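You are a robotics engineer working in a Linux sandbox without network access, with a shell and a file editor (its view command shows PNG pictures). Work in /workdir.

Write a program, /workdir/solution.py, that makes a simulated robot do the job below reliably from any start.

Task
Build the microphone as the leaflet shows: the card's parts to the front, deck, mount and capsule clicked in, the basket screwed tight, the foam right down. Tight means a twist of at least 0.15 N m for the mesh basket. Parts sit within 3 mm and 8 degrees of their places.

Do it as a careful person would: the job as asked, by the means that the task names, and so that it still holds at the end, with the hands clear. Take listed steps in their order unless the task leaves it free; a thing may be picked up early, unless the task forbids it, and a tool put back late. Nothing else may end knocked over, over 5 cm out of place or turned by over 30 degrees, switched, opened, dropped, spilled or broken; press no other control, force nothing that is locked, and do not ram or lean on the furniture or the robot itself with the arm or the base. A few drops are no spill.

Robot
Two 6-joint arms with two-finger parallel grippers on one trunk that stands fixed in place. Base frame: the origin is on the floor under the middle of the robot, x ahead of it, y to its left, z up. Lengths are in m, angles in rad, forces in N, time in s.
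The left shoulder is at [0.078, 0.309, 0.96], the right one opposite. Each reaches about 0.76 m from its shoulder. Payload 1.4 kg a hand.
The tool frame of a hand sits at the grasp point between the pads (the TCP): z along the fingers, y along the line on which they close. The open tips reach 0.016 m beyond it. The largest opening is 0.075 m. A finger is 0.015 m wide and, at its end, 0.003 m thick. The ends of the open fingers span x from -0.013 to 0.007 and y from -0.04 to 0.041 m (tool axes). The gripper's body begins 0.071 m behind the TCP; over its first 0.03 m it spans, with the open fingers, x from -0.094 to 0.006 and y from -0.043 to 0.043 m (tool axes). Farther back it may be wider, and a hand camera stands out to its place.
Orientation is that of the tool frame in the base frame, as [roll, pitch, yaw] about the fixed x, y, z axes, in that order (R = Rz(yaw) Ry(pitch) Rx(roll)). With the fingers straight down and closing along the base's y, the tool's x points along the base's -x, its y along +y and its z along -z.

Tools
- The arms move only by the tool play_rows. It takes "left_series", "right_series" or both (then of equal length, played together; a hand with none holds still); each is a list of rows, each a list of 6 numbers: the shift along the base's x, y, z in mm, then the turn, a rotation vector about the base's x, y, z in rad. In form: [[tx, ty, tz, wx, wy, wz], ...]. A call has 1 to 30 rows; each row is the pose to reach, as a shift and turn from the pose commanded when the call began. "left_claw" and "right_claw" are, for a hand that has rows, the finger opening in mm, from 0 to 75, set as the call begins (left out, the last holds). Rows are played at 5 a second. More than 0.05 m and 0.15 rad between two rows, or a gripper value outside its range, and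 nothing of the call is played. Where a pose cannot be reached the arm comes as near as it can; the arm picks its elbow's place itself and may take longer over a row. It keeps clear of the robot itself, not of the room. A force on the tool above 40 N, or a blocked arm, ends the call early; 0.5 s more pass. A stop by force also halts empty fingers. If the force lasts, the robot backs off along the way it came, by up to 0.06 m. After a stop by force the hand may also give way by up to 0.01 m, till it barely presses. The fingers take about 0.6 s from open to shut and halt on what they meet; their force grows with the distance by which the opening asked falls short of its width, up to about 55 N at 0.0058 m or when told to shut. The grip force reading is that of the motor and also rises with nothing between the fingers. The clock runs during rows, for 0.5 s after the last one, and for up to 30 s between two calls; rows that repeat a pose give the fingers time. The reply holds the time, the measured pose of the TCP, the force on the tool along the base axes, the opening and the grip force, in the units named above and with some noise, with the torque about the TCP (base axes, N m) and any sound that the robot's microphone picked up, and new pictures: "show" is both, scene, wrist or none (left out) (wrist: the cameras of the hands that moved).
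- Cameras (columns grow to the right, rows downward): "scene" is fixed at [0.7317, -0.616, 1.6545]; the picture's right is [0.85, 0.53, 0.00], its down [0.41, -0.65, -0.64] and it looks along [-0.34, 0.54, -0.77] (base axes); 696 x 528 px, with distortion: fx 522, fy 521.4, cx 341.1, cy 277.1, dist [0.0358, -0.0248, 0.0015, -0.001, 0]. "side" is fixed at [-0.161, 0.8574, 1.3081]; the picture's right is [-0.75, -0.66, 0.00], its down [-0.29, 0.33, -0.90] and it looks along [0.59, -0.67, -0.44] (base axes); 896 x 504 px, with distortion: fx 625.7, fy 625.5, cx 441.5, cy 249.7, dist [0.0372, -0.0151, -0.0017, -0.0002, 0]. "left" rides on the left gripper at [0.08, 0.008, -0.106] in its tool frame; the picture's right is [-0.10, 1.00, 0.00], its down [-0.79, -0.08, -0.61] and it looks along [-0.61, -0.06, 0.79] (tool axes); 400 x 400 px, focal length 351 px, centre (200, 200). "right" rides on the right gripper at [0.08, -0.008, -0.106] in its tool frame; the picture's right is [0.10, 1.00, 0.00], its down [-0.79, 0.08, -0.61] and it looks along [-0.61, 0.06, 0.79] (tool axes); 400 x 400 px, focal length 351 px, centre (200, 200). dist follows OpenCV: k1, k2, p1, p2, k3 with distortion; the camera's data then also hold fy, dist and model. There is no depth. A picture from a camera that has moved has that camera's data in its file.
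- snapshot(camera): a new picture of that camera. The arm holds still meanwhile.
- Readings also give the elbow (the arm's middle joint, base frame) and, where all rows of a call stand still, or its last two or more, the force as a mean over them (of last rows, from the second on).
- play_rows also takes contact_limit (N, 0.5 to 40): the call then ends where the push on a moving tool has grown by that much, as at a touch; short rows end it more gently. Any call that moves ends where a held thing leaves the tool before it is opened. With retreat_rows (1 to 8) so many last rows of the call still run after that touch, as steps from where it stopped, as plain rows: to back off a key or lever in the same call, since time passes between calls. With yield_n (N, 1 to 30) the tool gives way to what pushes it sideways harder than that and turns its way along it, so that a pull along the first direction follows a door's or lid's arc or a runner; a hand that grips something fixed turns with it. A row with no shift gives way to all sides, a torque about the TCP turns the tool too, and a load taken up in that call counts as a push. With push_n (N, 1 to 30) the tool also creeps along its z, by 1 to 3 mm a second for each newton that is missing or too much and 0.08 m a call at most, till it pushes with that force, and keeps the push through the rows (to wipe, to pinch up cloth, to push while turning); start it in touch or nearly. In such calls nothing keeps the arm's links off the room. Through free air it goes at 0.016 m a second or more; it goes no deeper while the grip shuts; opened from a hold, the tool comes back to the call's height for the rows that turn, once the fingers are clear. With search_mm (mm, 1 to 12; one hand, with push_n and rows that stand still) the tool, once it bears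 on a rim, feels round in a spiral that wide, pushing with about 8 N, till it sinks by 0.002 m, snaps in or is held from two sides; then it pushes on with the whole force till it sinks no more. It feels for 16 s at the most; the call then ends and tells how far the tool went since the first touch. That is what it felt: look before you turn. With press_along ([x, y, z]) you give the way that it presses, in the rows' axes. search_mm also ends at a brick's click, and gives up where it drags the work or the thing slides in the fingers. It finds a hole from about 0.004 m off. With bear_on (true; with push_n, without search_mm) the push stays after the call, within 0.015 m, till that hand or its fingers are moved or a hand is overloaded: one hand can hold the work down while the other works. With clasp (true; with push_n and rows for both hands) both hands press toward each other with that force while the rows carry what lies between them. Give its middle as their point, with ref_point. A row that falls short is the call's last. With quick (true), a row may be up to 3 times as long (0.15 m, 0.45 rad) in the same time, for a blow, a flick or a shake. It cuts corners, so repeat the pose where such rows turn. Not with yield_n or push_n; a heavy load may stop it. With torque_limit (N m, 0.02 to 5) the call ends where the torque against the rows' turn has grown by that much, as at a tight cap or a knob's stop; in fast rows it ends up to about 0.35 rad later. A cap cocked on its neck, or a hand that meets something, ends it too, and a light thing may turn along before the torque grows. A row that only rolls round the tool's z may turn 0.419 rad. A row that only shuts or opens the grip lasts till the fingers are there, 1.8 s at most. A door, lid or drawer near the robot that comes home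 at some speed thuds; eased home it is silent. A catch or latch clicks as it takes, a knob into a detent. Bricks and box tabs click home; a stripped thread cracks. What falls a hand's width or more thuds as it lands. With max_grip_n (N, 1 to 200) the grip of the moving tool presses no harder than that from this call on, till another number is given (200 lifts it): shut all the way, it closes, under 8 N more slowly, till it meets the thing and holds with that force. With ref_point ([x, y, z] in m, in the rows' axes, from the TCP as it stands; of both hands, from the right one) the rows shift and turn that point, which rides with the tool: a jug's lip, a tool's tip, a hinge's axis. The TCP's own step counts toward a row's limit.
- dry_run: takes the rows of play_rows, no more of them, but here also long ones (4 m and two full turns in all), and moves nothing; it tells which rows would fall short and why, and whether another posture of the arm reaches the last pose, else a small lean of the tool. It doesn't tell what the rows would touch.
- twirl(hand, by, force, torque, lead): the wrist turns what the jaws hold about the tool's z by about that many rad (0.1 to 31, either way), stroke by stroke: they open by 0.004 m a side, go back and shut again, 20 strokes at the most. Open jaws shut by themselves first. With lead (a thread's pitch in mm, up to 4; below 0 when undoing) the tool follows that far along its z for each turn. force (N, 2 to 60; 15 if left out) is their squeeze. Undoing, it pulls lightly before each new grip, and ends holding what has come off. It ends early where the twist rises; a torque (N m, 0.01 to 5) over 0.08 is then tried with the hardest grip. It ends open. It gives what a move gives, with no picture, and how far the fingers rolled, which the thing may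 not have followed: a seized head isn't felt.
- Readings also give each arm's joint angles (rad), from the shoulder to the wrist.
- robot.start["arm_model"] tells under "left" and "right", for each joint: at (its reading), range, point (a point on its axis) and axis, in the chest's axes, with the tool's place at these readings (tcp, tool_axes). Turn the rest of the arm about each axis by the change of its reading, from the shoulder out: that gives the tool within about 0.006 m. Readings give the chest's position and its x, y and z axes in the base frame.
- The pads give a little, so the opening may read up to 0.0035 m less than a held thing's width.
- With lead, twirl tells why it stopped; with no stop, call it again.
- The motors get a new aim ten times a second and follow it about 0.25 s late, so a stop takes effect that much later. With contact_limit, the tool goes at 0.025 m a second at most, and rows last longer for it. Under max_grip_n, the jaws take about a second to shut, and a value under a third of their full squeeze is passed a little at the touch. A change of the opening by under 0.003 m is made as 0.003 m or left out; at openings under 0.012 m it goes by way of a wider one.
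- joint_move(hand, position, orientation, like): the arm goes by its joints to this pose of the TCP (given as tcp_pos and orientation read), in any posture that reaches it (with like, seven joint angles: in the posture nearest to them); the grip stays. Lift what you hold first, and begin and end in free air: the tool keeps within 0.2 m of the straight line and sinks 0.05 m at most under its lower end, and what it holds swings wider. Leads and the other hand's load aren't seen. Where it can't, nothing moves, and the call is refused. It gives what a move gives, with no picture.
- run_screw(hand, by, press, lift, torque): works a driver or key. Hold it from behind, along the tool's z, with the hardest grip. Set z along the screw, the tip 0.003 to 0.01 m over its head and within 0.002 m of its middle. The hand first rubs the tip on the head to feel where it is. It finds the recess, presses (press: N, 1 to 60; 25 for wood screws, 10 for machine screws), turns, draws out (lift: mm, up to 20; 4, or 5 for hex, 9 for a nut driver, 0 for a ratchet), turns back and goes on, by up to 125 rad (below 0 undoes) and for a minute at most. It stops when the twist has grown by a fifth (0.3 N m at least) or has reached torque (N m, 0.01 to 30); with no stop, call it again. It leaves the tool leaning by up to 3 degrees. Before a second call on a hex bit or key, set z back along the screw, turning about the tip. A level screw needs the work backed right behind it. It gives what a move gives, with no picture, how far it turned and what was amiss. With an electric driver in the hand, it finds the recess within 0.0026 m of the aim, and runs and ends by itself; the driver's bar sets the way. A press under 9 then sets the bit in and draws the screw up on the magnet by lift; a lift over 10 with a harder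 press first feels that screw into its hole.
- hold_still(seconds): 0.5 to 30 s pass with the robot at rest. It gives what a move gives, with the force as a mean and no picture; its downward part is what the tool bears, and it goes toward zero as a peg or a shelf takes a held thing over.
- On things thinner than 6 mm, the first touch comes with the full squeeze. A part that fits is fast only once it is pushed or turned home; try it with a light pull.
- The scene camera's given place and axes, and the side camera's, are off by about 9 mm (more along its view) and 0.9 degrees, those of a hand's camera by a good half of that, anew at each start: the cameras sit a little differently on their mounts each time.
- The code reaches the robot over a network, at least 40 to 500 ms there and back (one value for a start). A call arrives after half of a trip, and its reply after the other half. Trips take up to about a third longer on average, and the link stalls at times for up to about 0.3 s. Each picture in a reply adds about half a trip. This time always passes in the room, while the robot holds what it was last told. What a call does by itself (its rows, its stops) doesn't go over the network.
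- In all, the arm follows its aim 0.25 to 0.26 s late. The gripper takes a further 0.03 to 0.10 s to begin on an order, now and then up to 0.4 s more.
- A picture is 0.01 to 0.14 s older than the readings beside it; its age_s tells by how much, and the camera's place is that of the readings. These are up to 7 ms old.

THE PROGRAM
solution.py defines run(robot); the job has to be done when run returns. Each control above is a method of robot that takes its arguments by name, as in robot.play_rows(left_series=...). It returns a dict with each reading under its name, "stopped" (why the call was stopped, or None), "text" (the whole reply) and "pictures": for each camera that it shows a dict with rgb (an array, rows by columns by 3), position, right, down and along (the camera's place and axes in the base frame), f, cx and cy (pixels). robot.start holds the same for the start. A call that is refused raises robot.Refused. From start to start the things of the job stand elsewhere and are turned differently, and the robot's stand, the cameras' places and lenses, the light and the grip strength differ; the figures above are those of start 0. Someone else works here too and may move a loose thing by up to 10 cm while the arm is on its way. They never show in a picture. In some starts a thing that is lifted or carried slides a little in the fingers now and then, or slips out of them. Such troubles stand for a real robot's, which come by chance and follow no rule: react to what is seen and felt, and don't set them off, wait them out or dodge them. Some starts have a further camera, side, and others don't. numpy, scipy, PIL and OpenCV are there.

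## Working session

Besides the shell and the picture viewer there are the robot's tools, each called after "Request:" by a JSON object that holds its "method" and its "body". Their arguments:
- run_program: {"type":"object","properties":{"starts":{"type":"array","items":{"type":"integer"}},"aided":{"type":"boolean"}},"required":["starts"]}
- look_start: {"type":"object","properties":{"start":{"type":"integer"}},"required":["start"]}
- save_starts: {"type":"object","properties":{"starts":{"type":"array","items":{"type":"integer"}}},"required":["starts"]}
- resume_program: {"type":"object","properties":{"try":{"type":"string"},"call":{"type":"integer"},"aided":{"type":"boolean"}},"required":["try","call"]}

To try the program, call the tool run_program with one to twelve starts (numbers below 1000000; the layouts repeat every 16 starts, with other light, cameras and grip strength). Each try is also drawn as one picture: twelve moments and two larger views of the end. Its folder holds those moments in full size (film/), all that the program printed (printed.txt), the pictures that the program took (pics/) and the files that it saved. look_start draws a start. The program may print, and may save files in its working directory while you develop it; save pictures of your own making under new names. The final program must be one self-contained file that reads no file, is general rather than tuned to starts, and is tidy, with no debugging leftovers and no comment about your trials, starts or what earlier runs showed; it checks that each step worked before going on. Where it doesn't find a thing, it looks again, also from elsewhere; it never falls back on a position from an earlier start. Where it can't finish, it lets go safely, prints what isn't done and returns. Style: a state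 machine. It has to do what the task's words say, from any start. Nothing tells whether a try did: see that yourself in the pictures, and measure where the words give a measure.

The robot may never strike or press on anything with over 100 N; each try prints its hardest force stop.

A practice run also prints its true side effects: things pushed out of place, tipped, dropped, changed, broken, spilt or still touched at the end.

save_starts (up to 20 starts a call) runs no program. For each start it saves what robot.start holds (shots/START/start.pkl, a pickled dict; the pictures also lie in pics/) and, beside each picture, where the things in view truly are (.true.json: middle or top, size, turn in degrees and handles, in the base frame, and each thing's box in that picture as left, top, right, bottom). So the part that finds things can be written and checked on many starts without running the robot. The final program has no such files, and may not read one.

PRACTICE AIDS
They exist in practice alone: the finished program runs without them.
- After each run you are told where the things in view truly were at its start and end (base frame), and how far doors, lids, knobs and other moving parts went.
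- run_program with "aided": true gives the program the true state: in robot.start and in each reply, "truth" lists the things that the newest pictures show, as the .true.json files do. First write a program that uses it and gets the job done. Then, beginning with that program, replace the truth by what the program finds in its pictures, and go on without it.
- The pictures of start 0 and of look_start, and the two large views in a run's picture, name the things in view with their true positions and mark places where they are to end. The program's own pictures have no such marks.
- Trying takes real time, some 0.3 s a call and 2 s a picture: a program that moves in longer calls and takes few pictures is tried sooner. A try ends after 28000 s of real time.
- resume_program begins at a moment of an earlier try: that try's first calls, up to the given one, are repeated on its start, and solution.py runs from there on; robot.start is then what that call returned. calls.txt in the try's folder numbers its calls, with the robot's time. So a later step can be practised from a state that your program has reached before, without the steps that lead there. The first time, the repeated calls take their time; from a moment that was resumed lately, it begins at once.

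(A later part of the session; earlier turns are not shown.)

```bash
cd /workdir && wc -l src/* && cat b.sh
```

```text
   176 src/m1_geom.py
   217 src/m2_arm.py
   201 src/m3_plan.py
   148 src/m4_shapes.py
   348 src/m5_vision.py
   195 src/m6_parts.py
   297 src/m7_find.py
   245 src/m8_bench.py
   241 src/m9_choose.py
   194 src/ma_hands.py
   148 src/mb_scout.py
   270 src/mc_fitter.py
   175 src/md_job.py
  2855 total
#!/bin/bash
# usage: b.sh [statefile [extra.py]] -> traced build;  b.sh final -> plain build
cd /workdir
if [ "$1" = final ]; then cat src/m*.py > solution.py; else
cat src/m*.py dev/trace.py > solution.py
if [ -n "$1" ] && [ "$1" != - ]; then python3 -c "
import base64,sys,pickle;b=open('$1','rb').read();print('import base64\nSTATE=pickle.loads(base64.b64decode(%r))'%base64.b64encode(b));print('calls',pickle.loads(b)['calls'],file=sys.stderr)" >> solution.py; else echo "STATE=None" >> solution.py; fi
[ -n "$2" ] && cat $2 >> solution.py
fi
cd /tmp; python3 -c "exec(open('/workdir/solution.py').read())"
```

```bash
cd /workdir && cat src/m6*.py && cat dev/bands.py
```

```text
# ----------------------------------------------------------------------------- the kit

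ALL_ROUND = np.arange(12) * np.pi / 6
ACROSS_WIDTH, ACROSS_FACES = np.array([0.5, -0.5]) * np.pi, np.array([0, np.pi])
TIP_HALF = 0.0068


class Holds(NamedTuple):
    """Tool poses in a part's frame, with the width between the fingers and a penalty for each."""
    poses: np.ndarray
    widths: np.ndarray
    penalties: np.ndarray


def hold_poses(azimuth, tilt, along, height):
    """Tool poses with the middle of the fingertips at a height, and so far beyond the part's axis."""
    axes = tool_axes(azimuth, tilt)
    tips = np.stack(np.broadcast_arrays(along * np.cos(azimuth), along * np.sin(azimuth), height), -1)
    return frame(tips - axes[..., 2] * FINGER_TIP, axes)


def hold_rows(width, azimuth, tilt, along, height, penalty):
    return [(pose, width / 1e3, penalty) for pose in hold_poses(azimuth, tilt, along, height)]


def from_above(width, azimuths, floor, overlap, penalty=0.0):
    """Holds whose fingers come down to a floor and cover so much of the part above it; lengths in mm."""
    azimuth, tilt = grid(azimuths, np.radians(np.arange(-30, 51, 10)))
    along = overlap / 2e3 * np.tan(tilt - 0.3)
    return hold_rows(width, azimuth, tilt, along, floor / 1e3 + TIP_HALF * np.abs(np.sin(tilt)), penalty)


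def from_aside(width, azimuths, height, past, penalty=0.0, sides=(-1, 1)):
    """Holds whose fingers reach so far past the part's axis at a height; lengths in mm."""
    azimuth, side, tilt = grid(azimuths, sides, np.radians(np.arange(50, 111, 10)))
    along = side * (past / 1e3 - TIP_HALF * np.abs(np.cos(tilt)))
    return hold_rows(width, azimuth, side * tilt, along, np.full(len(tilt), height / 1e3), penalty)


def moved(holds, motions, penalty=0.0):
    """The holds, and their images under motions that leave the gripped faces the same."""
    return holds + [(motion @ pose, width, own + penalty) for motion in motions for pose, width, own in holds]


def post(radius, low, high, pose=np.eye(4)):
    return Block(pose @ frame(Z * (low + high) / 2e3), np.array([radius, radius, (high - low) / 2]) / 1e3, True)


def brick(x, y, z):
    return box_between(*np.transpose([limits(extent) for extent in (x, y, z)]) / 1e3)


def tipped(shape, angle=90, roll=0):
    """The pose of a shape on the ground at the origin, rolled about its axis and then tipped forward; in degrees."""
    pose = turned(X, np.radians(angle)) @ turned(Z, np.radians(roll)) @ frame(-shape.centre)
    return shifted(pose, -Z * transform(pose, shape.corners)[:, 2].min())


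class Mark:
    """A dark rectangle in a round face at the top of a part, and the turns that change nothing else; in mm."""

    def __init__(self, half, surround, height, contrast, turns):
        points = np.transpose(grid(*(np.linspace(-a, a, 19) for a in surround), [height]))
        points = points[norm(points[:, :2] / surround) <= 1]
        inside = (np.abs(points[:, :2]) < half).all(1)
        self.points, self.weights = points / 1e3, ~inside / (~inside).sum() - inside / inside.sum()
        self.area, self.contrast, self.turns = 4e-6 * np.prod(half), contrast, np.array(turns)


class Ends:
    """Tells a part's ends apart: along lines of points on the one the brightness varies by more than a limit.

    flip turns the part end for end, and so takes these lines to the smooth end.
    """

    def __init__(self, lines, normals, limit, flip):
        self.lines, self.normals, self.limit, self.flip = np.reshape(lines, (len(normals), -1, 3)) / 1e3, normals, limit, flip

    def _roughness(self, view, scene, pose):
        local = inverse(view.camera.pose()) @ pose
        points = transform(local, self.lines.reshape(-1, 3)).reshape(self.lines.shape)
        pixels = view.project(points)
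        depth = cast(view.rays(pixels.reshape(-1, 2)), scene)[0].reshape(pixels.shape[:2])
        shown = (view.shows(pixels) & (depth > points[..., 2] - 0.004)).all(1) & (norm(pixels[:, 0] - pixels[:, -1]) > 4)
        shown &= ((self.normals @ local[:3, :3].T) * unit(points[:, 0])).sum(1) < -0.35
        if shown.sum() < 5:
            return 0.0
        return np.log(np.log(read_pixels(view.image.mean(2), pixels[shown]) + 0.06).std(1).mean() / self.limit + 0.01)

    def evidence(self, views, things, pose):
        """Above 0 where the views speak for this pose, below 0 where they have the part end for end."""
        scenes = [(view, scene_in(view, [*things, *view.fingers])) for view in views]
        return sum(self._roughness(*scene, pose) - self._roughness(*scene, pose @ self.flip) for scene in scenes)


class Part:
    """One part of the microphone: how it looks, how to hold it and where it belongs.

    turns lists the poses that leave it unchanged, rests the ways it is laid on level ground, leans the other
    ways it may lie there, nests its places on the board. It sits on its base at the height seat. On the way there it passes the mouths of its guides at
    those heights above the seat, and from engaged downward it stays in them by itself; all three in mm.
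    It is gripped with the force squeeze, or only up to its width if that is 0, and clicks in at the force click.
    """

    def __init__(self, name, shape, hull, holds, turns, rests, base=None, seat=0, mouths=(0,), engaged=0, squeeze=25,
                 click=0, weight=0, nests=(), leans=(), mark=None, ends=None):
        self.name, self.shape, self.hull, self.turns, self.rests = name, shape, hull, np.array(turns), rests
        self.holds = Holds(*map(np.array, zip(*holds)))
        self.base, self.seat, self.mouths, self.engaged = base, seat / 1e3, np.array(mouths) / 1e3, engaged / 1e3
        self.squeeze, self.click, self.weight = squeeze, click, weight
        self.nests, self.leans, self.mark, self.ends = nests, leans, mark, ends
        self.skin = np.vstack([block.skin() for block in hull])
        self.round = len(turns) > 2
        self.pose = None

    def home(self):
        return self.base.pose @ frame(Z * self.seat)

    def middle(self):
        return transform(self.pose, self.shape.centre)

    def is_guided(self):
        """Whether the part stands in line with its home, no higher than the first of its mouths."""
        if not self.base or self.base.pose is None or self.pose is None:
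            return False
        local = inverse(self.home()) @ self.likest(self.pose, self.home())
        return norm(local[:2, 3]) < 0.008 and local[2, 2] > 0.95 and -0.006 < local[2, 3] < self.mouths[0] + 0.004

    def rise(self):
        """How far the part stands above its home."""
        return (inverse(self.home()) @ self.likest(self.pose, self.home()))[2, 3]

    def way_home(self):
        """Poses on the part's way down through its guides."""
        return self.home() @ frame(Z * np.arange(0, self.mouths[0] + 0.003, 0.002)[:, None])

    def balls(self, pose):
        return np.c_[transform(pose, self.skin), np.zeros(len(self.skin))]

    def likest(self, pose, model):
        """The same pose of the part, described as nearly like a model pose as its symmetry allows."""
        poses = pose @ self.turns
        pose = poses[(poses[:, :3, :3] * model[:3, :3]).sum((1, 2)).argmax()]
        return pose @ turned(Z, heading((inverse(pose) @ model)[:2, 0])) if self.round else pose


def end_for_end(length):
    return frame(Z * length / 1e3, about(X, np.pi))


def kit():
    """The parts in the leaflet's order."""
    standing, half_turns, all_turns = np.eye(4), turned(Z, ACROSS_FACES), turned(Z, ALL_ROUND)
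    disc = frame(Z * 0.0273)
    slot = np.transpose(grid(np.linspace(-3.6, 3.6, 9), np.linspace(-3, 3, 11), [29]))
    outward = about(Z, np.arange(48) * np.pi / 24)[..., 0]
    mesh = 22.4 * outward[:, None] + Z * np.linspace(56, 64, 9)[:, None]
    foot = Part("foot", FOOT,
                [post(56, 0, 16.3), post(23, 16.3, 54), *(brick(x, 4.4, (54, 128)) for x in ((13.5, 18.4), (-18.4, -13.5)))],
                from_above(36.8, ACROSS_WIDTH, 98, 24), [standing], [standing], squeeze=55, weight=13.3)
    card = Part("card", CARD, [brick(16, 1.2, (0, 66)), brick(9.6, (-12.4, 0), (12, 43.4))],
                from_above(2.4, ACROSS_FACES, 52, 12) + from_above(32, ACROSS_WIDTH, 42, 20, 0.5)
                + [hold for height in (8, 15, 22, 30, 37, 44)
                   for hold in from_aside(32, ACROSS_WIDTH, height, min(7, 14.8 - height / 4.1), abs(height - 37) / 40)],
                [standing], [tipped(CARD, 104), tipped(CARD, -90)],
                foot, 54, [74], 57, 20, nests=frame(RACK_PLACE, about(Z, ACROSS_WIDTH)),
                leans=[tipped(CARD, 52), tipped(CARD, 90, 58), tipped(CARD, 90, -58)])
    tube = Part("tube", TUBE, [post(23, 0, 80)],
                moved(from_above(45.8, ALL_ROUND, 54, 24) + from_above(45.8, ALL_ROUND, 65, 13, 1.5)
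                      + from_aside(45.8, ALL_ROUND, 56, 12), [end_for_end(79.7)]),
                [*all_turns, *(all_turns @ end_for_end(79.7))], [standing, tipped(TUBE)], foot, 48, [80, 6])
    deck = Part("deck", DECK, [post(23, 0, 15.2), post(19.6, 15.2, 21.6)], from_above(45.6, ALL_ROUND, 8, 8),
                half_turns, [standing], tube, 74, [6], 2, 55, 24,
                leans=[tipped(DECK, 180)], mark=Mark((8.3, 5.8), (10.3, 10.3), 21, 0.4, turned(Z, np.radians(np.arange(-90, 90, 1.5)))))
    mount = Part("mount", MOUNT, [brick(8, 5.5, (0, 29))],
                 from_above(16, ACROSS_WIDTH, 16, 12) + from_above(11, ACROSS_FACES, 16, 12)
                 + moved(from_aside(16, ACROSS_WIDTH, 21, 3.7) + from_aside(11, ACROSS_FACES, 21, 6), [end_for_end(29)]),
                 half_turns, [standing, tipped(MOUNT), tipped(MOUNT, 90, 90)], deck, 10, [12], 5, 50, 18,
                 mark=Mark((4.3, 1.7), (7.5, 4.6), 29, 0.25, [standing, end_for_end(29)]),
                 ends=Ends(slot, np.tile(Z, (9, 1)), 0.085, end_for_end(29)))
    capsule = Part("capsule", CAPSULE, [post(16, -4.8, 4.8, disc @ turned(X, np.pi / 2)), brick(7, 4.7, (0, 13))],
                   from_above(32, ACROSS_WIDTH, 19, 16) + from_above(9.6, ACROSS_FACES, 24, 16, 0.5)
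                   + moved(from_aside(32, ACROSS_WIDTH, 27, 3),
                           disc @ turned(Y, np.radians([-40, -20, 20, 40, 140, 160, 180, 200, 220])) @ inverse(disc), 1.0),
                   half_turns, [tipped(CAPSULE)], mount, 21, [8], 4, 40, 18,
                   nests=[frame(HOLDER_PLACE + Z * 0.0035, about(Z, np.pi / 2))])
    basket = Part("basket", BASKET, [post(23, 0, 70)],
                  from_above(45, ALL_ROUND, 40, 20) + moved(from_aside(45, ALL_ROUND, 42, 12), [end_for_end(66)]),
                  all_turns, [standing, tipped(BASKET)], deck, 16, [59, 5.6], 6.5, 14,
                  ends=Ends(mesh, outward, 0.13, end_for_end(68)))
    foam = Part("foam", FOAM, [post(29, 0, 64)], from_above(57.6, ALL_ROUND, 30, 20) + from_aside(57.6, ALL_ROUND, 35, 14),
                all_turns, [standing, tipped(FOAM)], basket, 16, [54], 46, 0)
    return [foot, card, tube, deck, mount, capsule, basket, foam]
exec(open('/workdir/dev/replay.py').read().split("if __name__")[0])
SH={n.upper():globals()[n.upper()] for n in 'foot card tube deck mount capsule basket foam board rack holder leaflet'.split()};SH['F+']=FINGERS[1];SH['F-']=FINGERS[-1]
K={p.name:p for p in kit()}
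def fake_view(p,camera,tint):
    v=View.__new__(View);v.focal=p['f'];v.centre=np.array([199.5,199.5]);v.camera=fixed(camera,None);v.rgb=p['rgb'];v.fingers=[];v.balance(tint);return v
if __name__=='__main__':
  R=collections.defaultdict(list)
  for run in [os.path.basename(r) for r in sorted(glob.glob('/workdir/runs/04[34568]*')) if os.path.exists(r+'/log.pkl')]:
    d=pickle.load(open(f'/workdir/runs/{run}/log.pkl','rb'))
    for e in pickle.load(open(f'/workdir/runs/{run}/ex.pkl','rb')):
        if not K[e['part']].ends or Match(*e['q'][e['part']]).quality<.7: continue
        P=d['log'][e['call']-1-d['base']]['reply']['pictures'];v=e['views'][0]
        V=[fake_view(P[v['hand']],v['camera'],v['tint']) for v in e['views']]
        r=K[e['part']].ends.evidence(V,[fixed(T,SH[n.upper()]) for n,T in v['matched']+v['hiding']],dict(v['matched'])[e['part']])
        wrong=(run=='045_start60' and e['part']=='mount') or (run=='048_start65' and e['part']=='basket' and e['call']>370) or (run=='046_start60' and e['call']<336)
        R[e['part'],e['held'],wrong].append((round(float(r),2),run[:3]+'_'+run[9:],e['call']))
  for k,v in sorted(R.items()):
    nz=sorted(x for x in v if x[0]);print(k,len(v),len(nz),nz[-4:] if k[2] else nz[:5],'median',nz and nz[len(nz)//2][0])
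  print('ends views',sorted(round(float(K['mount'].ends.evidence([fake_view(o,o['camera'],o['tint'])],[],o['pose'])),2) for o in pickle.load(open('/workdir/cache/ends.pkl','rb')) if o['kind']=='ends'))
```

```bash
cd /workdir && cat src/m8*.py src/ma*.py
```

```text
# ----------------------------------------------------------------------------- the bench

UNSEEN_ROOM = [TABLE_TOP, box_between((0.29, -1, 0), (1.2, 1, 0.9)),
               box_between((0.38, 0.15, 0), (1.2, 1, 1.03)), box_between((0.38, -1, 0), (1.2, -0.4, 1.03))]
BOARD_HULL = [brick(100, 280, (-50, 0)), brick(7, 21, (0, 30)).moved(frame(RACK_PLACE)),
              brick(9, 12, (0, 11.6)).moved(frame(HOLDER_PLACE))]
LEAFLET_HULL = [brick((-8, 4), 213, (-3, 310)).moved(frame((-0.0965, 0, 0), about(Y, 0.52))), brick((-40, 88), 128, (0, 210))]
IN_HAND = np.array([0.003, 0.0005, 0.003, 0.03, 0.08, 0.03])
IN_PLACE = np.array([0.0003, 0.0003, 0.0004, 0.004, 0.004, 0.01])
SEATING = np.array([0.0007, 0.0007, 0.004, 0.03, 0.03, 0.03])
FOOT_SLIDE = np.array([0.002, 0.002, 0.0002, 0.002, 0.002, 0.03])
FROM_AFAR, FROM_NEAR = (14, 7, 4, 2.5), (7, 4, 2.5)
GOOD_CALIBRATION = 0.42


class Match(NamedTuple):
    """How well the pictures bear out a thing's edges and its colours, from 0 to 1, and how many edge points show."""
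    edges: float
    points: int
    colours: float

    @property
    def quality(self):
        return self.edges ** 0.5 * self.colours ** 0.25

    def merit(self):
        return self.edges ** 2 * np.sqrt(self.colours * self.points)


def commonest_colour(rgb):
    """The mean of those pixels whose hue is the commonest."""
    hue = np.log((rgb[:, ::2] + 4.0) / (rgb[:, 1:2] + 4.0))
    alike = np.ones(len(rgb), bool)
    for reach in (0.2, 0.12, 0.08, 0.06, 0.06):
        off = norm(hue - np.median(hue[alike], 0))
        alike = off <= max(reach, off.min())
    return rgb[alike].mean(0)


def colour_agreement(views, things):
    """For each thing, how well the pixels that should show it suit its materials."""
    pixels = COARSE_PIXELS[1::2, 1::2].reshape(-1, 2)
    sums, counts = np.zeros((2, len(things)))
    for view in views:
        _, thing, material, _ = cast(view.rays(pixels), scene_in(view, things))
        hit = thing >= 0
        sums += np.bincount(thing[hit], view.likeness(material[hit], pixels[hit, None], True)[:, 0], len(things))
        counts += np.bincount(thing[hit], minlength=len(things))
    return sums / np.maximum(counts, 1)


class Bench:
    """What is known about the things on the bench, kept up to date from the hands' cameras."""

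    def __init__(self, rig):
        self.rig = rig
        self.tint = {hand: MAT_COLOUR for hand in HANDS}
        self.board = self.leaflet = None
        self.furniture = UNSEEN_ROOM
        self.parts = kit()
        self.foot = self.parts[0]
        self.built = [self.foot]
        self.lost = []
        self.failures = []

    def holder(self, part):
        return next((arm for arm in self.rig.arms.values() if arm.held is part), None)

    def standing(self, without=()):
        """The parts whose places are known and that no hand holds."""
        return [p for p in self.parts if p.pose is not None and p not in without and not self.holder(p)]

    def beneath(self, part):
        """The built parts other than this one."""
        return [other for other in self.built if other is not part]

    def open_clips(self, part):
        """How many of the clips from the foot up to this part have not caught."""
        return sum(bool(other.click) for other in self.parts[:self.parts.index(part) + 1]) - self.rig.clips()

    def microphone(self):
        """All that is built, as one part in the foot's frame."""
        whole = copy.copy(self.foot)
        whole.shape = Shape(*(Solid(MATERIALS[solid.material], transform(inverse(whole.pose) @ part.pose, solid.corners))
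                              for part in self.built for solid in part.shape.solids))
        return whole

    def place(self, part, pose):
        """Note a part's pose; the foot takes along what is built on it."""
        for other in self.built[1:] if part is self.foot else ():
            other.pose = rigid(pose @ inverse(part.pose) @ other.pose)
        part.pose = pose

    def lose(self, part):
        if part not in self.lost:
            self.lost.append(part)

    def blocks(self, without=()):
        """All that is in the way, with room for the lost parts wherever they may have got to."""
        blocks = [block.moved(part.pose) for part in self.standing(without) for block in part.hull]
        for part in (part for part in self.lost if part not in without):
            top = max(p.pose[2, 3] + 2 * p.shape.radius for p in self.built) if part is self.foot else MAT + 0.08
            blocks.append(box_between((*(part.pose[:2, 3] - 0.13), TABLE), (*(part.pose[:2, 3] + 0.13), top)))
        return self.furniture + blocks

    def bystanders(self, part):
        """The blocks of all that a hand has no business to come close to while it moves a part."""
        loose_parts = self.standing([part, *self.built])
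        return self.furniture[2:] + [block.moved(other.pose) for other in loose_parts for block in other.hull]

    def failures_near(self, arm, tools):
        """How many attempts of this arm have gone wrong with its tool in much the same poses."""
        return sum((hand == arm.hand) & (norm((tools - tool)[..., :2, 3]) < 0.015)
                   & ((tools[..., :3, :3] * tool[:3, :3]).sum((-1, -2)) > 1 + 2 * np.cos(0.27)) for hand, tool in self.failures)

    @staticmethod
    def load(arm):
        return arm.held.balls(arm.grip) if arm.held else None

    def body(self, arm, q=None):
        """Balls that cover an arm with what it holds."""
        balls = [finger_balls(arm.opening)[::4], finger_balls(WIDE_OPEN)[::3], hand_balls(arm)]
        balls += [self.load(arm)] * bool(arm.held)
        return placed_balls(arm, arm.joints() if q is None else q, np.vstack(balls))

    def space(self, arm, without=()):
        return Space(arm, self.blocks(without), self.body(self.rig.other(arm)), load=self.load(arm))

    def fixtures(self):
        things = [fixed(self.board, BOARD), fixed(self.board @ frame(RACK_PLACE), RACK),
                  fixed(self.board @ frame(HOLDER_PLACE), HOLDER)]
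        return things if self.leaflet is None else [*things, fixed(self.leaflet, LEAFLET)]

    def finder(self, views, wanted, others=()):
        """A finder for the wanted parts among all that is known."""
        known = self.standing(wanted)
        shelves = [BOARD_HULL[0].moved(self.board)] + [p.hull[0].moved(p.pose) for p in known if p is self.foot]
        return Finder(views, [*self.fixtures(), *others, *(fixed(part.pose, part.shape) for part in known)], shelves)

    def views(self, *arms):
        """New views from these arms, and the stances of both."""
        pictures = self.rig.photograph(*arms)
        stances = {arm: Stance(arm) for arm in self.rig.arms.values()}
        return [View(stances[arm], pictures[arm.hand], self.tint[arm.hand]) for arm in arms], stances

    def find_tints(self, sights):
        """Take the colour that the mat has in each camera, half in the shade, as that camera's tint."""
        pixels = np.transpose(grid(np.arange(4, 400, 8), np.arange(4, LOWEST_ROW, 8)))
        for hand in HANDS:
            own = [(view, things) for view, things, _ in sights if view.stance.arm.hand == hand]
            mat = np.vstack([view.rgb[pixels[:, 1], pixels[:, 0]][cast(view.rays(pixels), scene_in(view, things))[2] == 1]
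                             for view, things in own])
            self.tint[hand] = commonest_colour(mat) * HALF_SHADE if len(mat) > 100 else MAT_COLOUR
            for view, _ in own:
                view.balance(self.tint[hand])

    def calibrate(self, views):
        """Find the mat, and from it and the fingers the arms' errors. Returns the fit and how well it matched."""
        board = loose(find_board(views), BOARD, [0.04, 0.04, 0, 0, 0, 0.08])
        unknowns = [u for view in views for u in view.stance.unknowns] + board.unknowns
        sights = [(view, [board, *view.fingers], []) for view in views]
        Fit([(view, [board], []) for view in views], unknowns, (120, 70))
        for _ in range(4):
            self.find_tints(sights)
            Fit(sights, unknowns, (50, 40, 25, 25))
            self.find_tints(sights)
            fit = Fit(sights, unknowns, (14, 14, 9, 6, 4, 3, 2.5))
            matches = {arm: np.median([[fit.agreement(thing, view)[0] for thing in things]
                                       for view, things, _ in sights if view.stance.arm is arm], 0).min()
                       for arm in self.rig.arms.values()}
            if min(matches.values()) > GOOD_CALIBRATION:
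                break
            min(matches, key=matches.get).errors.value[12:15] = RANDOM.normal(size=3) * ARM_ERROR_SPREAD[12:15]
        self.board = rigid(board.pose())
        return fit, min(matches.values())

    def steady(self, views):
        """Correct the places of these views by the mat."""
        board, *fixtures = self.fixtures()
        Fit([(view, [board, *view.fingers], fixtures) for view in views],
            [u for view in views for u in view.stance.unknowns], FROM_NEAR)
        return views

    def placings(self, stances, spreads):
        """Every part as a thing to fit: in a hand, on the foot, or at rest; spreads gives their freedom."""
        foot_shift = Unknown(spreads.get(self.foot, FOOT_SLIDE))
        things = {}
        for part in self.parts:
            arm = self.holder(part)
            if arm:
                things[part] = stances[arm].carrying(lambda x, grip=arm.grip: small_motion(x) @ grip,
                                                     [Unknown(spreads.get(part, IN_HAND))], part.shape)
            elif part.pose is not None:
                spread = np.zeros(6) if part is self.foot else spreads.get(part, IN_PLACE)
                own = loose(part.pose, part.shape, spread, pivot=part.shape.centre)
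                things[part] = own if part not in self.built else Placed(
                    lambda x, y, place=own.place, foot=self.foot.pose: nudged(foot, x) @ inverse(foot) @ place(y),
                    [foot_shift, *own.unknowns], part.shape)
        return things

    def _match(self, views, stances, parts, spreads, stages):
        """Fit these parts to the views. Returns their matches, the fit, and all parts as fitted things."""
        things = self.placings(stances, spreads)
        board, *fixtures = self.fixtures()
        matched, looking = [things[part] for part in parts], [view.stance for view in views]
        hiding = fixtures + [thing for part, thing in things.items() if part not in parts]
        hiding += [finger for stance in stances.values() if stance not in looking for finger in stance.fingers()]
        traced = [*matched, board, *(finger for view in views for finger in view.fingers)]
        fit = Fit([(view, traced, hiding) for view in views], [u for thing in looking + matched for u in thing.unknowns], stages)
        colours = colour_agreement(views, traced + hiding)
        return {part: Match(*fit.agreement(thing), colour) for part, thing, colour in zip(parts, matched, colours)}, fit, things

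    def _suppose(self, part, pose, stances):
        arm = self.holder(part)
        if arm:
            arm.grip = rigid(inverse(stances[arm].pose()) @ pose)
        else:
            part.pose = rigid(pose)

    def examine(self, arms, parts, spreads=None, stages=FROM_AFAR, trials=()):
        """Look from these arms and correct the poses of these parts. Returns how well each one matched.

        trials are further poses in which the first part may be.
        """
        views, stances = self.views(*arms)
        outcomes = [self._match(views, stances, parts, spreads or {}, stages)]
        if len(trials):
            finder = self.finder(views, parts[:1], [finger for stance in stances.values() for finger in stance.fingers()])
            for pose in finder.likeliest(parts[0], trials):
                self._suppose(parts[0], pose, stances)
                outcomes.append(self._match(views, stances, parts, spreads or {}, stages))
        merits = [matches[parts[0]].merit() for matches, _, _ in outcomes]
        matches, fit, things = outcomes[np.argmax([1.1 * merits[0], *merits[1:]])]
        fit.apply()
        for arm in arms:
            arm.trim = small_motion(stances[arm].unknowns[1].value)
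        for part, thing in things.items():
            self._suppose(part, thing.pose(), stances)
        part, pose = parts[0], things[parts[0]].pose()
        if part.ends and matches[part].quality > 0.7 and part.ends.evidence(views, [*self.fixtures(), *things.values()], pose) < -0.5:
            self._suppose(part, pose @ part.ends.flip, stances)
            raise Trouble(f"the {part.name} is the other way round")
        return matches


# ----------------------------------------------------------------------------- handling

SOFT_GRIP = 0.0035
GOOD_MATCH = 0.5
PARKED = {hand: frame((0.24, 0.38 * np.sign(SHOULDER[hand][1]), 1.0), tool_axes(0, 0.1)) for hand in HANDS}


class Lost(Trouble):
    """A part is not where it was thought to be."""

    def __init__(self, part):
        super().__init__(f"the {part.name} is not where it was expected")
        self.part = part


class Hands:
    """Moves the arms about, and picks parts up and puts them down."""

    def __init__(self, bench):
        self.bench, self.rig = bench, bench.rig

    def go(self, arm, q, clear_way=True):
        """Move by a free route; the other arm makes way if it has to."""
        route = self.bench.space(arm).route(arm.joints(), q)
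        if route is None and clear_way:
            self.park(self.rig.other(arm))
            route = self.bench.space(arm).route(arm.joints(), q)
        if route is None:
            raise Trouble("there is no free route")
        self.rig.follow(arm, sampled(route, 0.025 if arm.held else 0.04))
        self.check_grip(arm)

    def reach(self, arm, pose):
        self.go(arm, arm.joints_for(pose))

    def park(self, arm):
        q = arm.solve(PARKED[arm.hand])[0]
        if travel(arm.joints(), q) > 0.03:
            self.go(arm, q, clear_way=False)
        if not arm.held and arm.opening < WIDE_OPEN - 0.005:
            self.rig.grip(arm, WIDE_OPEN)

    def get_ready(self, arm, opening=WIDE_OPEN):
        """Give an empty hand the bench to itself, and set its fingers where there is room to."""
        self.park(self.rig.other(arm))
        if Space(arm, self.bench.blocks(), opening=min(opening, WIDE_OPEN)).clearance(arm.joints()[None])[0] < 0.003:
            self.park(arm)
        if abs(arm.opening - opening) > 0.003:
            self.rig.grip(arm, opening)

    def withdraw(self, arm, distance=0.04):
        """Draw the open fingers away from what lies between them."""
        pose = arm.pose()
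        ways = unit([Z - pose[:3, 2], Z - 3 * pose[:3, 2], -pose[:3, 2], Z, Z - X, 0.3 * Z - X])
        for goal in shifted(pose, np.vstack([ways, ways / 2]) * distance):
            if arm.solve(goal)[1] > -0.01:
                self.rig.glide(arm, goal, 0.007)
                return

    def watch(self, arm, point, poses, across):
        """Bring the other hand's camera to see a point from aside and across a direction, clear of this arm at these poses."""
        watcher = self.rig.other(arm)
        q, sight = camera_poses(watcher, point, (0.17, 0.3), (200, 150), 5000)
        eyes = (watcher.pose(q) @ watcher.camera_seat())[:, :3, 3]
        bodies = [self.bench.body(arm, arm.solve(pose)[0]) for pose in poses]
        other = tuple(np.concatenate(part) for part in zip(*bodies))
        cost = (8 * norm(eyes - point) + 2.5 * (unit(sight[:, :2]) @ unit(across[:2])) ** 2 + 4 * (sight[:, 2] + 0.42) ** 2
                + 0.5 * travel(watcher.joints(), q))
        space = Space(watcher, self.bench.blocks(), other)
        for rows in np.array_split(np.argsort(cost), 1 + len(q) // 200):
            gaps = space.clearance(q[rows])
            if np.any(gaps > 0.028):
                self.go(watcher, q[rows[np.where(gaps > 0.028, cost[rows] - 15 * gaps, np.inf).argmin()]], clear_way=False)
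                return watcher
        raise Trouble("the other hand finds no place to look from")

    @staticmethod
    def is_gripping(arm):
        return arm.opening > 0.4 * min(arm.width, 0.012)

    def check_grip(self, arm):
        """Make sure that the fingers have not closed on nothing."""
        if arm.held and not self.is_gripping(arm):
            raise Trouble(f"the {arm.held.name} slipped out")

    def opening_for(self, arm, part, tool, width):
        """The widest opening for the fingers that the things round a part allow."""
        q = arm.solve(backed_off(tool, np.array([[0], [0.015]])))[0]
        spares = np.array([LOOKING_OPENING, 0.014, 0.01, SPARE_OPENING])
        gaps = np.array([Space(arm, self.bench.blocks([part]), opening=min(width + spare, WIDE_OPEN)).clearance(q).min()
                         for spare in spares])
        return width + spares[np.argmax(gaps >= np.minimum(0.3 * spares, gaps[-1] - 0.0003))]

    def take(self, part, move):
        """Grip a part with the hold chosen for a move."""
        arm, bench = move.arm, self.bench
        self.get_ready(arm, move.width + LOOKING_OPENING)
        part.pose = part.pose @ inverse(move.turn)
        self.reach(arm, backed_off(part.pose @ move.hold, STANDOFF))
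        if part.is_guided():
            seen = bench.examine([arm], [part, *bench.beneath(part)], {part: SEATING})
        else:
            seen = bench.examine([arm], [part], {part: AT_REST})
        if seen[part].quality < GOOD_MATCH:
            raise Lost(part)
        tool = part.pose @ move.hold
        opening = self.opening_for(arm, part, tool, move.width)
        self.rig.grip(arm, opening)
        self.rig.glide(arm, backed_off(tool, 0.018))
        there = self.rig.settle(arm, backed_off(tool, 0.016), Z * 0.01, 0.001) < 0.006
        if there:
            self.rig.glide(arm, backed_off(tool, 0.001), 0.004)
            there = self.rig.settle(arm, tool, Z * 0.01, 0.0008) < 0.004
        grip = inverse(arm.pose()) @ part.pose
        if there:
            self.rig.grip(arm, 0 if part.squeeze else move.width - SOFT_GRIP, part.squeeze or 200)
        if not there or part.squeeze and abs(arm.opening - move.width + 0.0009) > min(0.004, 0.4 * move.width):
            self.rig.grip(arm, opening)
            self.withdraw(arm)
            raise Lost(part) if there else Trouble(f"the fingers do not get round the {part.name}")
        arm.held, arm.width = part, arm.opening
        arm.grip = shifted(grip, -Y * transform(grip, move.hold[:3, 3])[1])

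    def lift(self, arm, height=LIFT):
        arm.burden = 1.1 * arm.held.weight
        self.rig.glide(arm, shifted(arm.pose(), Z * height), 0.006, free=False)
        arm.burden = arm.held.weight
        self.check_grip(arm)

    def find_in_hand(self, arm, arms=None):
        """Measure how the part sits in the hand, also after it has slid. Returns whether it shows there."""
        part, arms, grip = arm.held, arms or [arm], arm.grip
        if self.bench.examine(arms, [part])[part].quality > 0.65:
            return True
        x, z, turn = grid(np.linspace(-0.016, 0.016, 9), np.linspace(-0.016, 0.016, 9), np.linspace(-0.6, 0.6, 9))
        slides = frame(Z * 0.01) @ frame(np.c_[x, 0 * x, z], about(Y, turn)) @ frame(-Z * 0.01)
        shows = self.bench.examine(arms, [part], trials=arm.pose() @ slides @ grip)[part].quality > 0.4
        arm.grip = arm.grip if shows else grip
        return shows

    def let_go(self, arm, play=RELEASE_OPENING):
        part = arm.held
        self.rig.relax(arm)
        part.pose = arm.pose() @ arm.grip
        self.rig.grip(arm, arm.opening + play + 0.001)
        arm.held = None
        self.withdraw(arm)

    def put(self, arm, pose):
        """Set the held part down."""
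        part = arm.held
        self.reach(arm, shifted(pose @ inverse(arm.grip), Z * 0.025))
        if part is not self.bench.foot:
            self.find_in_hand(arm)
        tool = pose @ inverse(arm.grip)
        self.rig.glide(arm, shifted(tool, Z * 0.008), 0.005)
        self.rig.settle(arm, shifted(tool, Z * 0.006), arm.grip[:3, 3], 0.002, 3)
        self.rig.glide(arm, shifted(tool, -Z * 0.003), 0.002, free=False)
        self.let_go(arm)
        part.pose = frame((*part.pose[:2, 3], pose[2, 3]), pose[:3, :3])
        if self.bench.examine([arm], [part], {part: AT_REST * [1, 1, 1, 1, 1, 1.5]}, (25, *FROM_AFAR))[part].quality < GOOD_MATCH:
            raise Lost(part)

    def lay_down(self, arm):
        """Get rid of the held part at a near place on the mat."""
        move = Chooser(self.bench, arm.held).putting_down()
        if move is None:
            raise Trouble(f"there is no place to put the {arm.held.name}")
        self.put(arm, move.goal)

    def come_clear(self, arm):
        """After a trouble: see what the hand still holds, and raise it from whatever it is near."""
        if not arm.burden:
            self.rig.relax(arm)
        part, shows = arm.held, True
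        if part:
            shows = self.is_gripping(arm) and (part is self.bench.foot or self.find_in_hand(arm))
            part.pose = arm.pose() @ arm.grip
            if not self.is_gripping(arm) or not (shows or part.squeeze):
                arm.held, arm.burden = None, 0.0
                self.bench.lose(part)
        if arm.held and part.is_guided():
            if part.rise() < part.engaged + 0.002:
                self.let_go(arm)
            else:
                self.lift(arm, part.mouths[0] + HOVER - part.rise())
        space = self.bench.space(arm, self.bench.lost)
        exits = [q for q in space.exits(arm.joints()) if space.is_free(arm.joints(), q, 0.01)]
        if exits and arm.pose()[2, 3] < MAT + 0.13:
            self.rig.follow(arm, sampled([arm.joints(), max(exits, key=lambda q: arm.pose(q)[2, 3])], 0.015))
        if arm.held and not shows:
            self.lay_down(arm)
```

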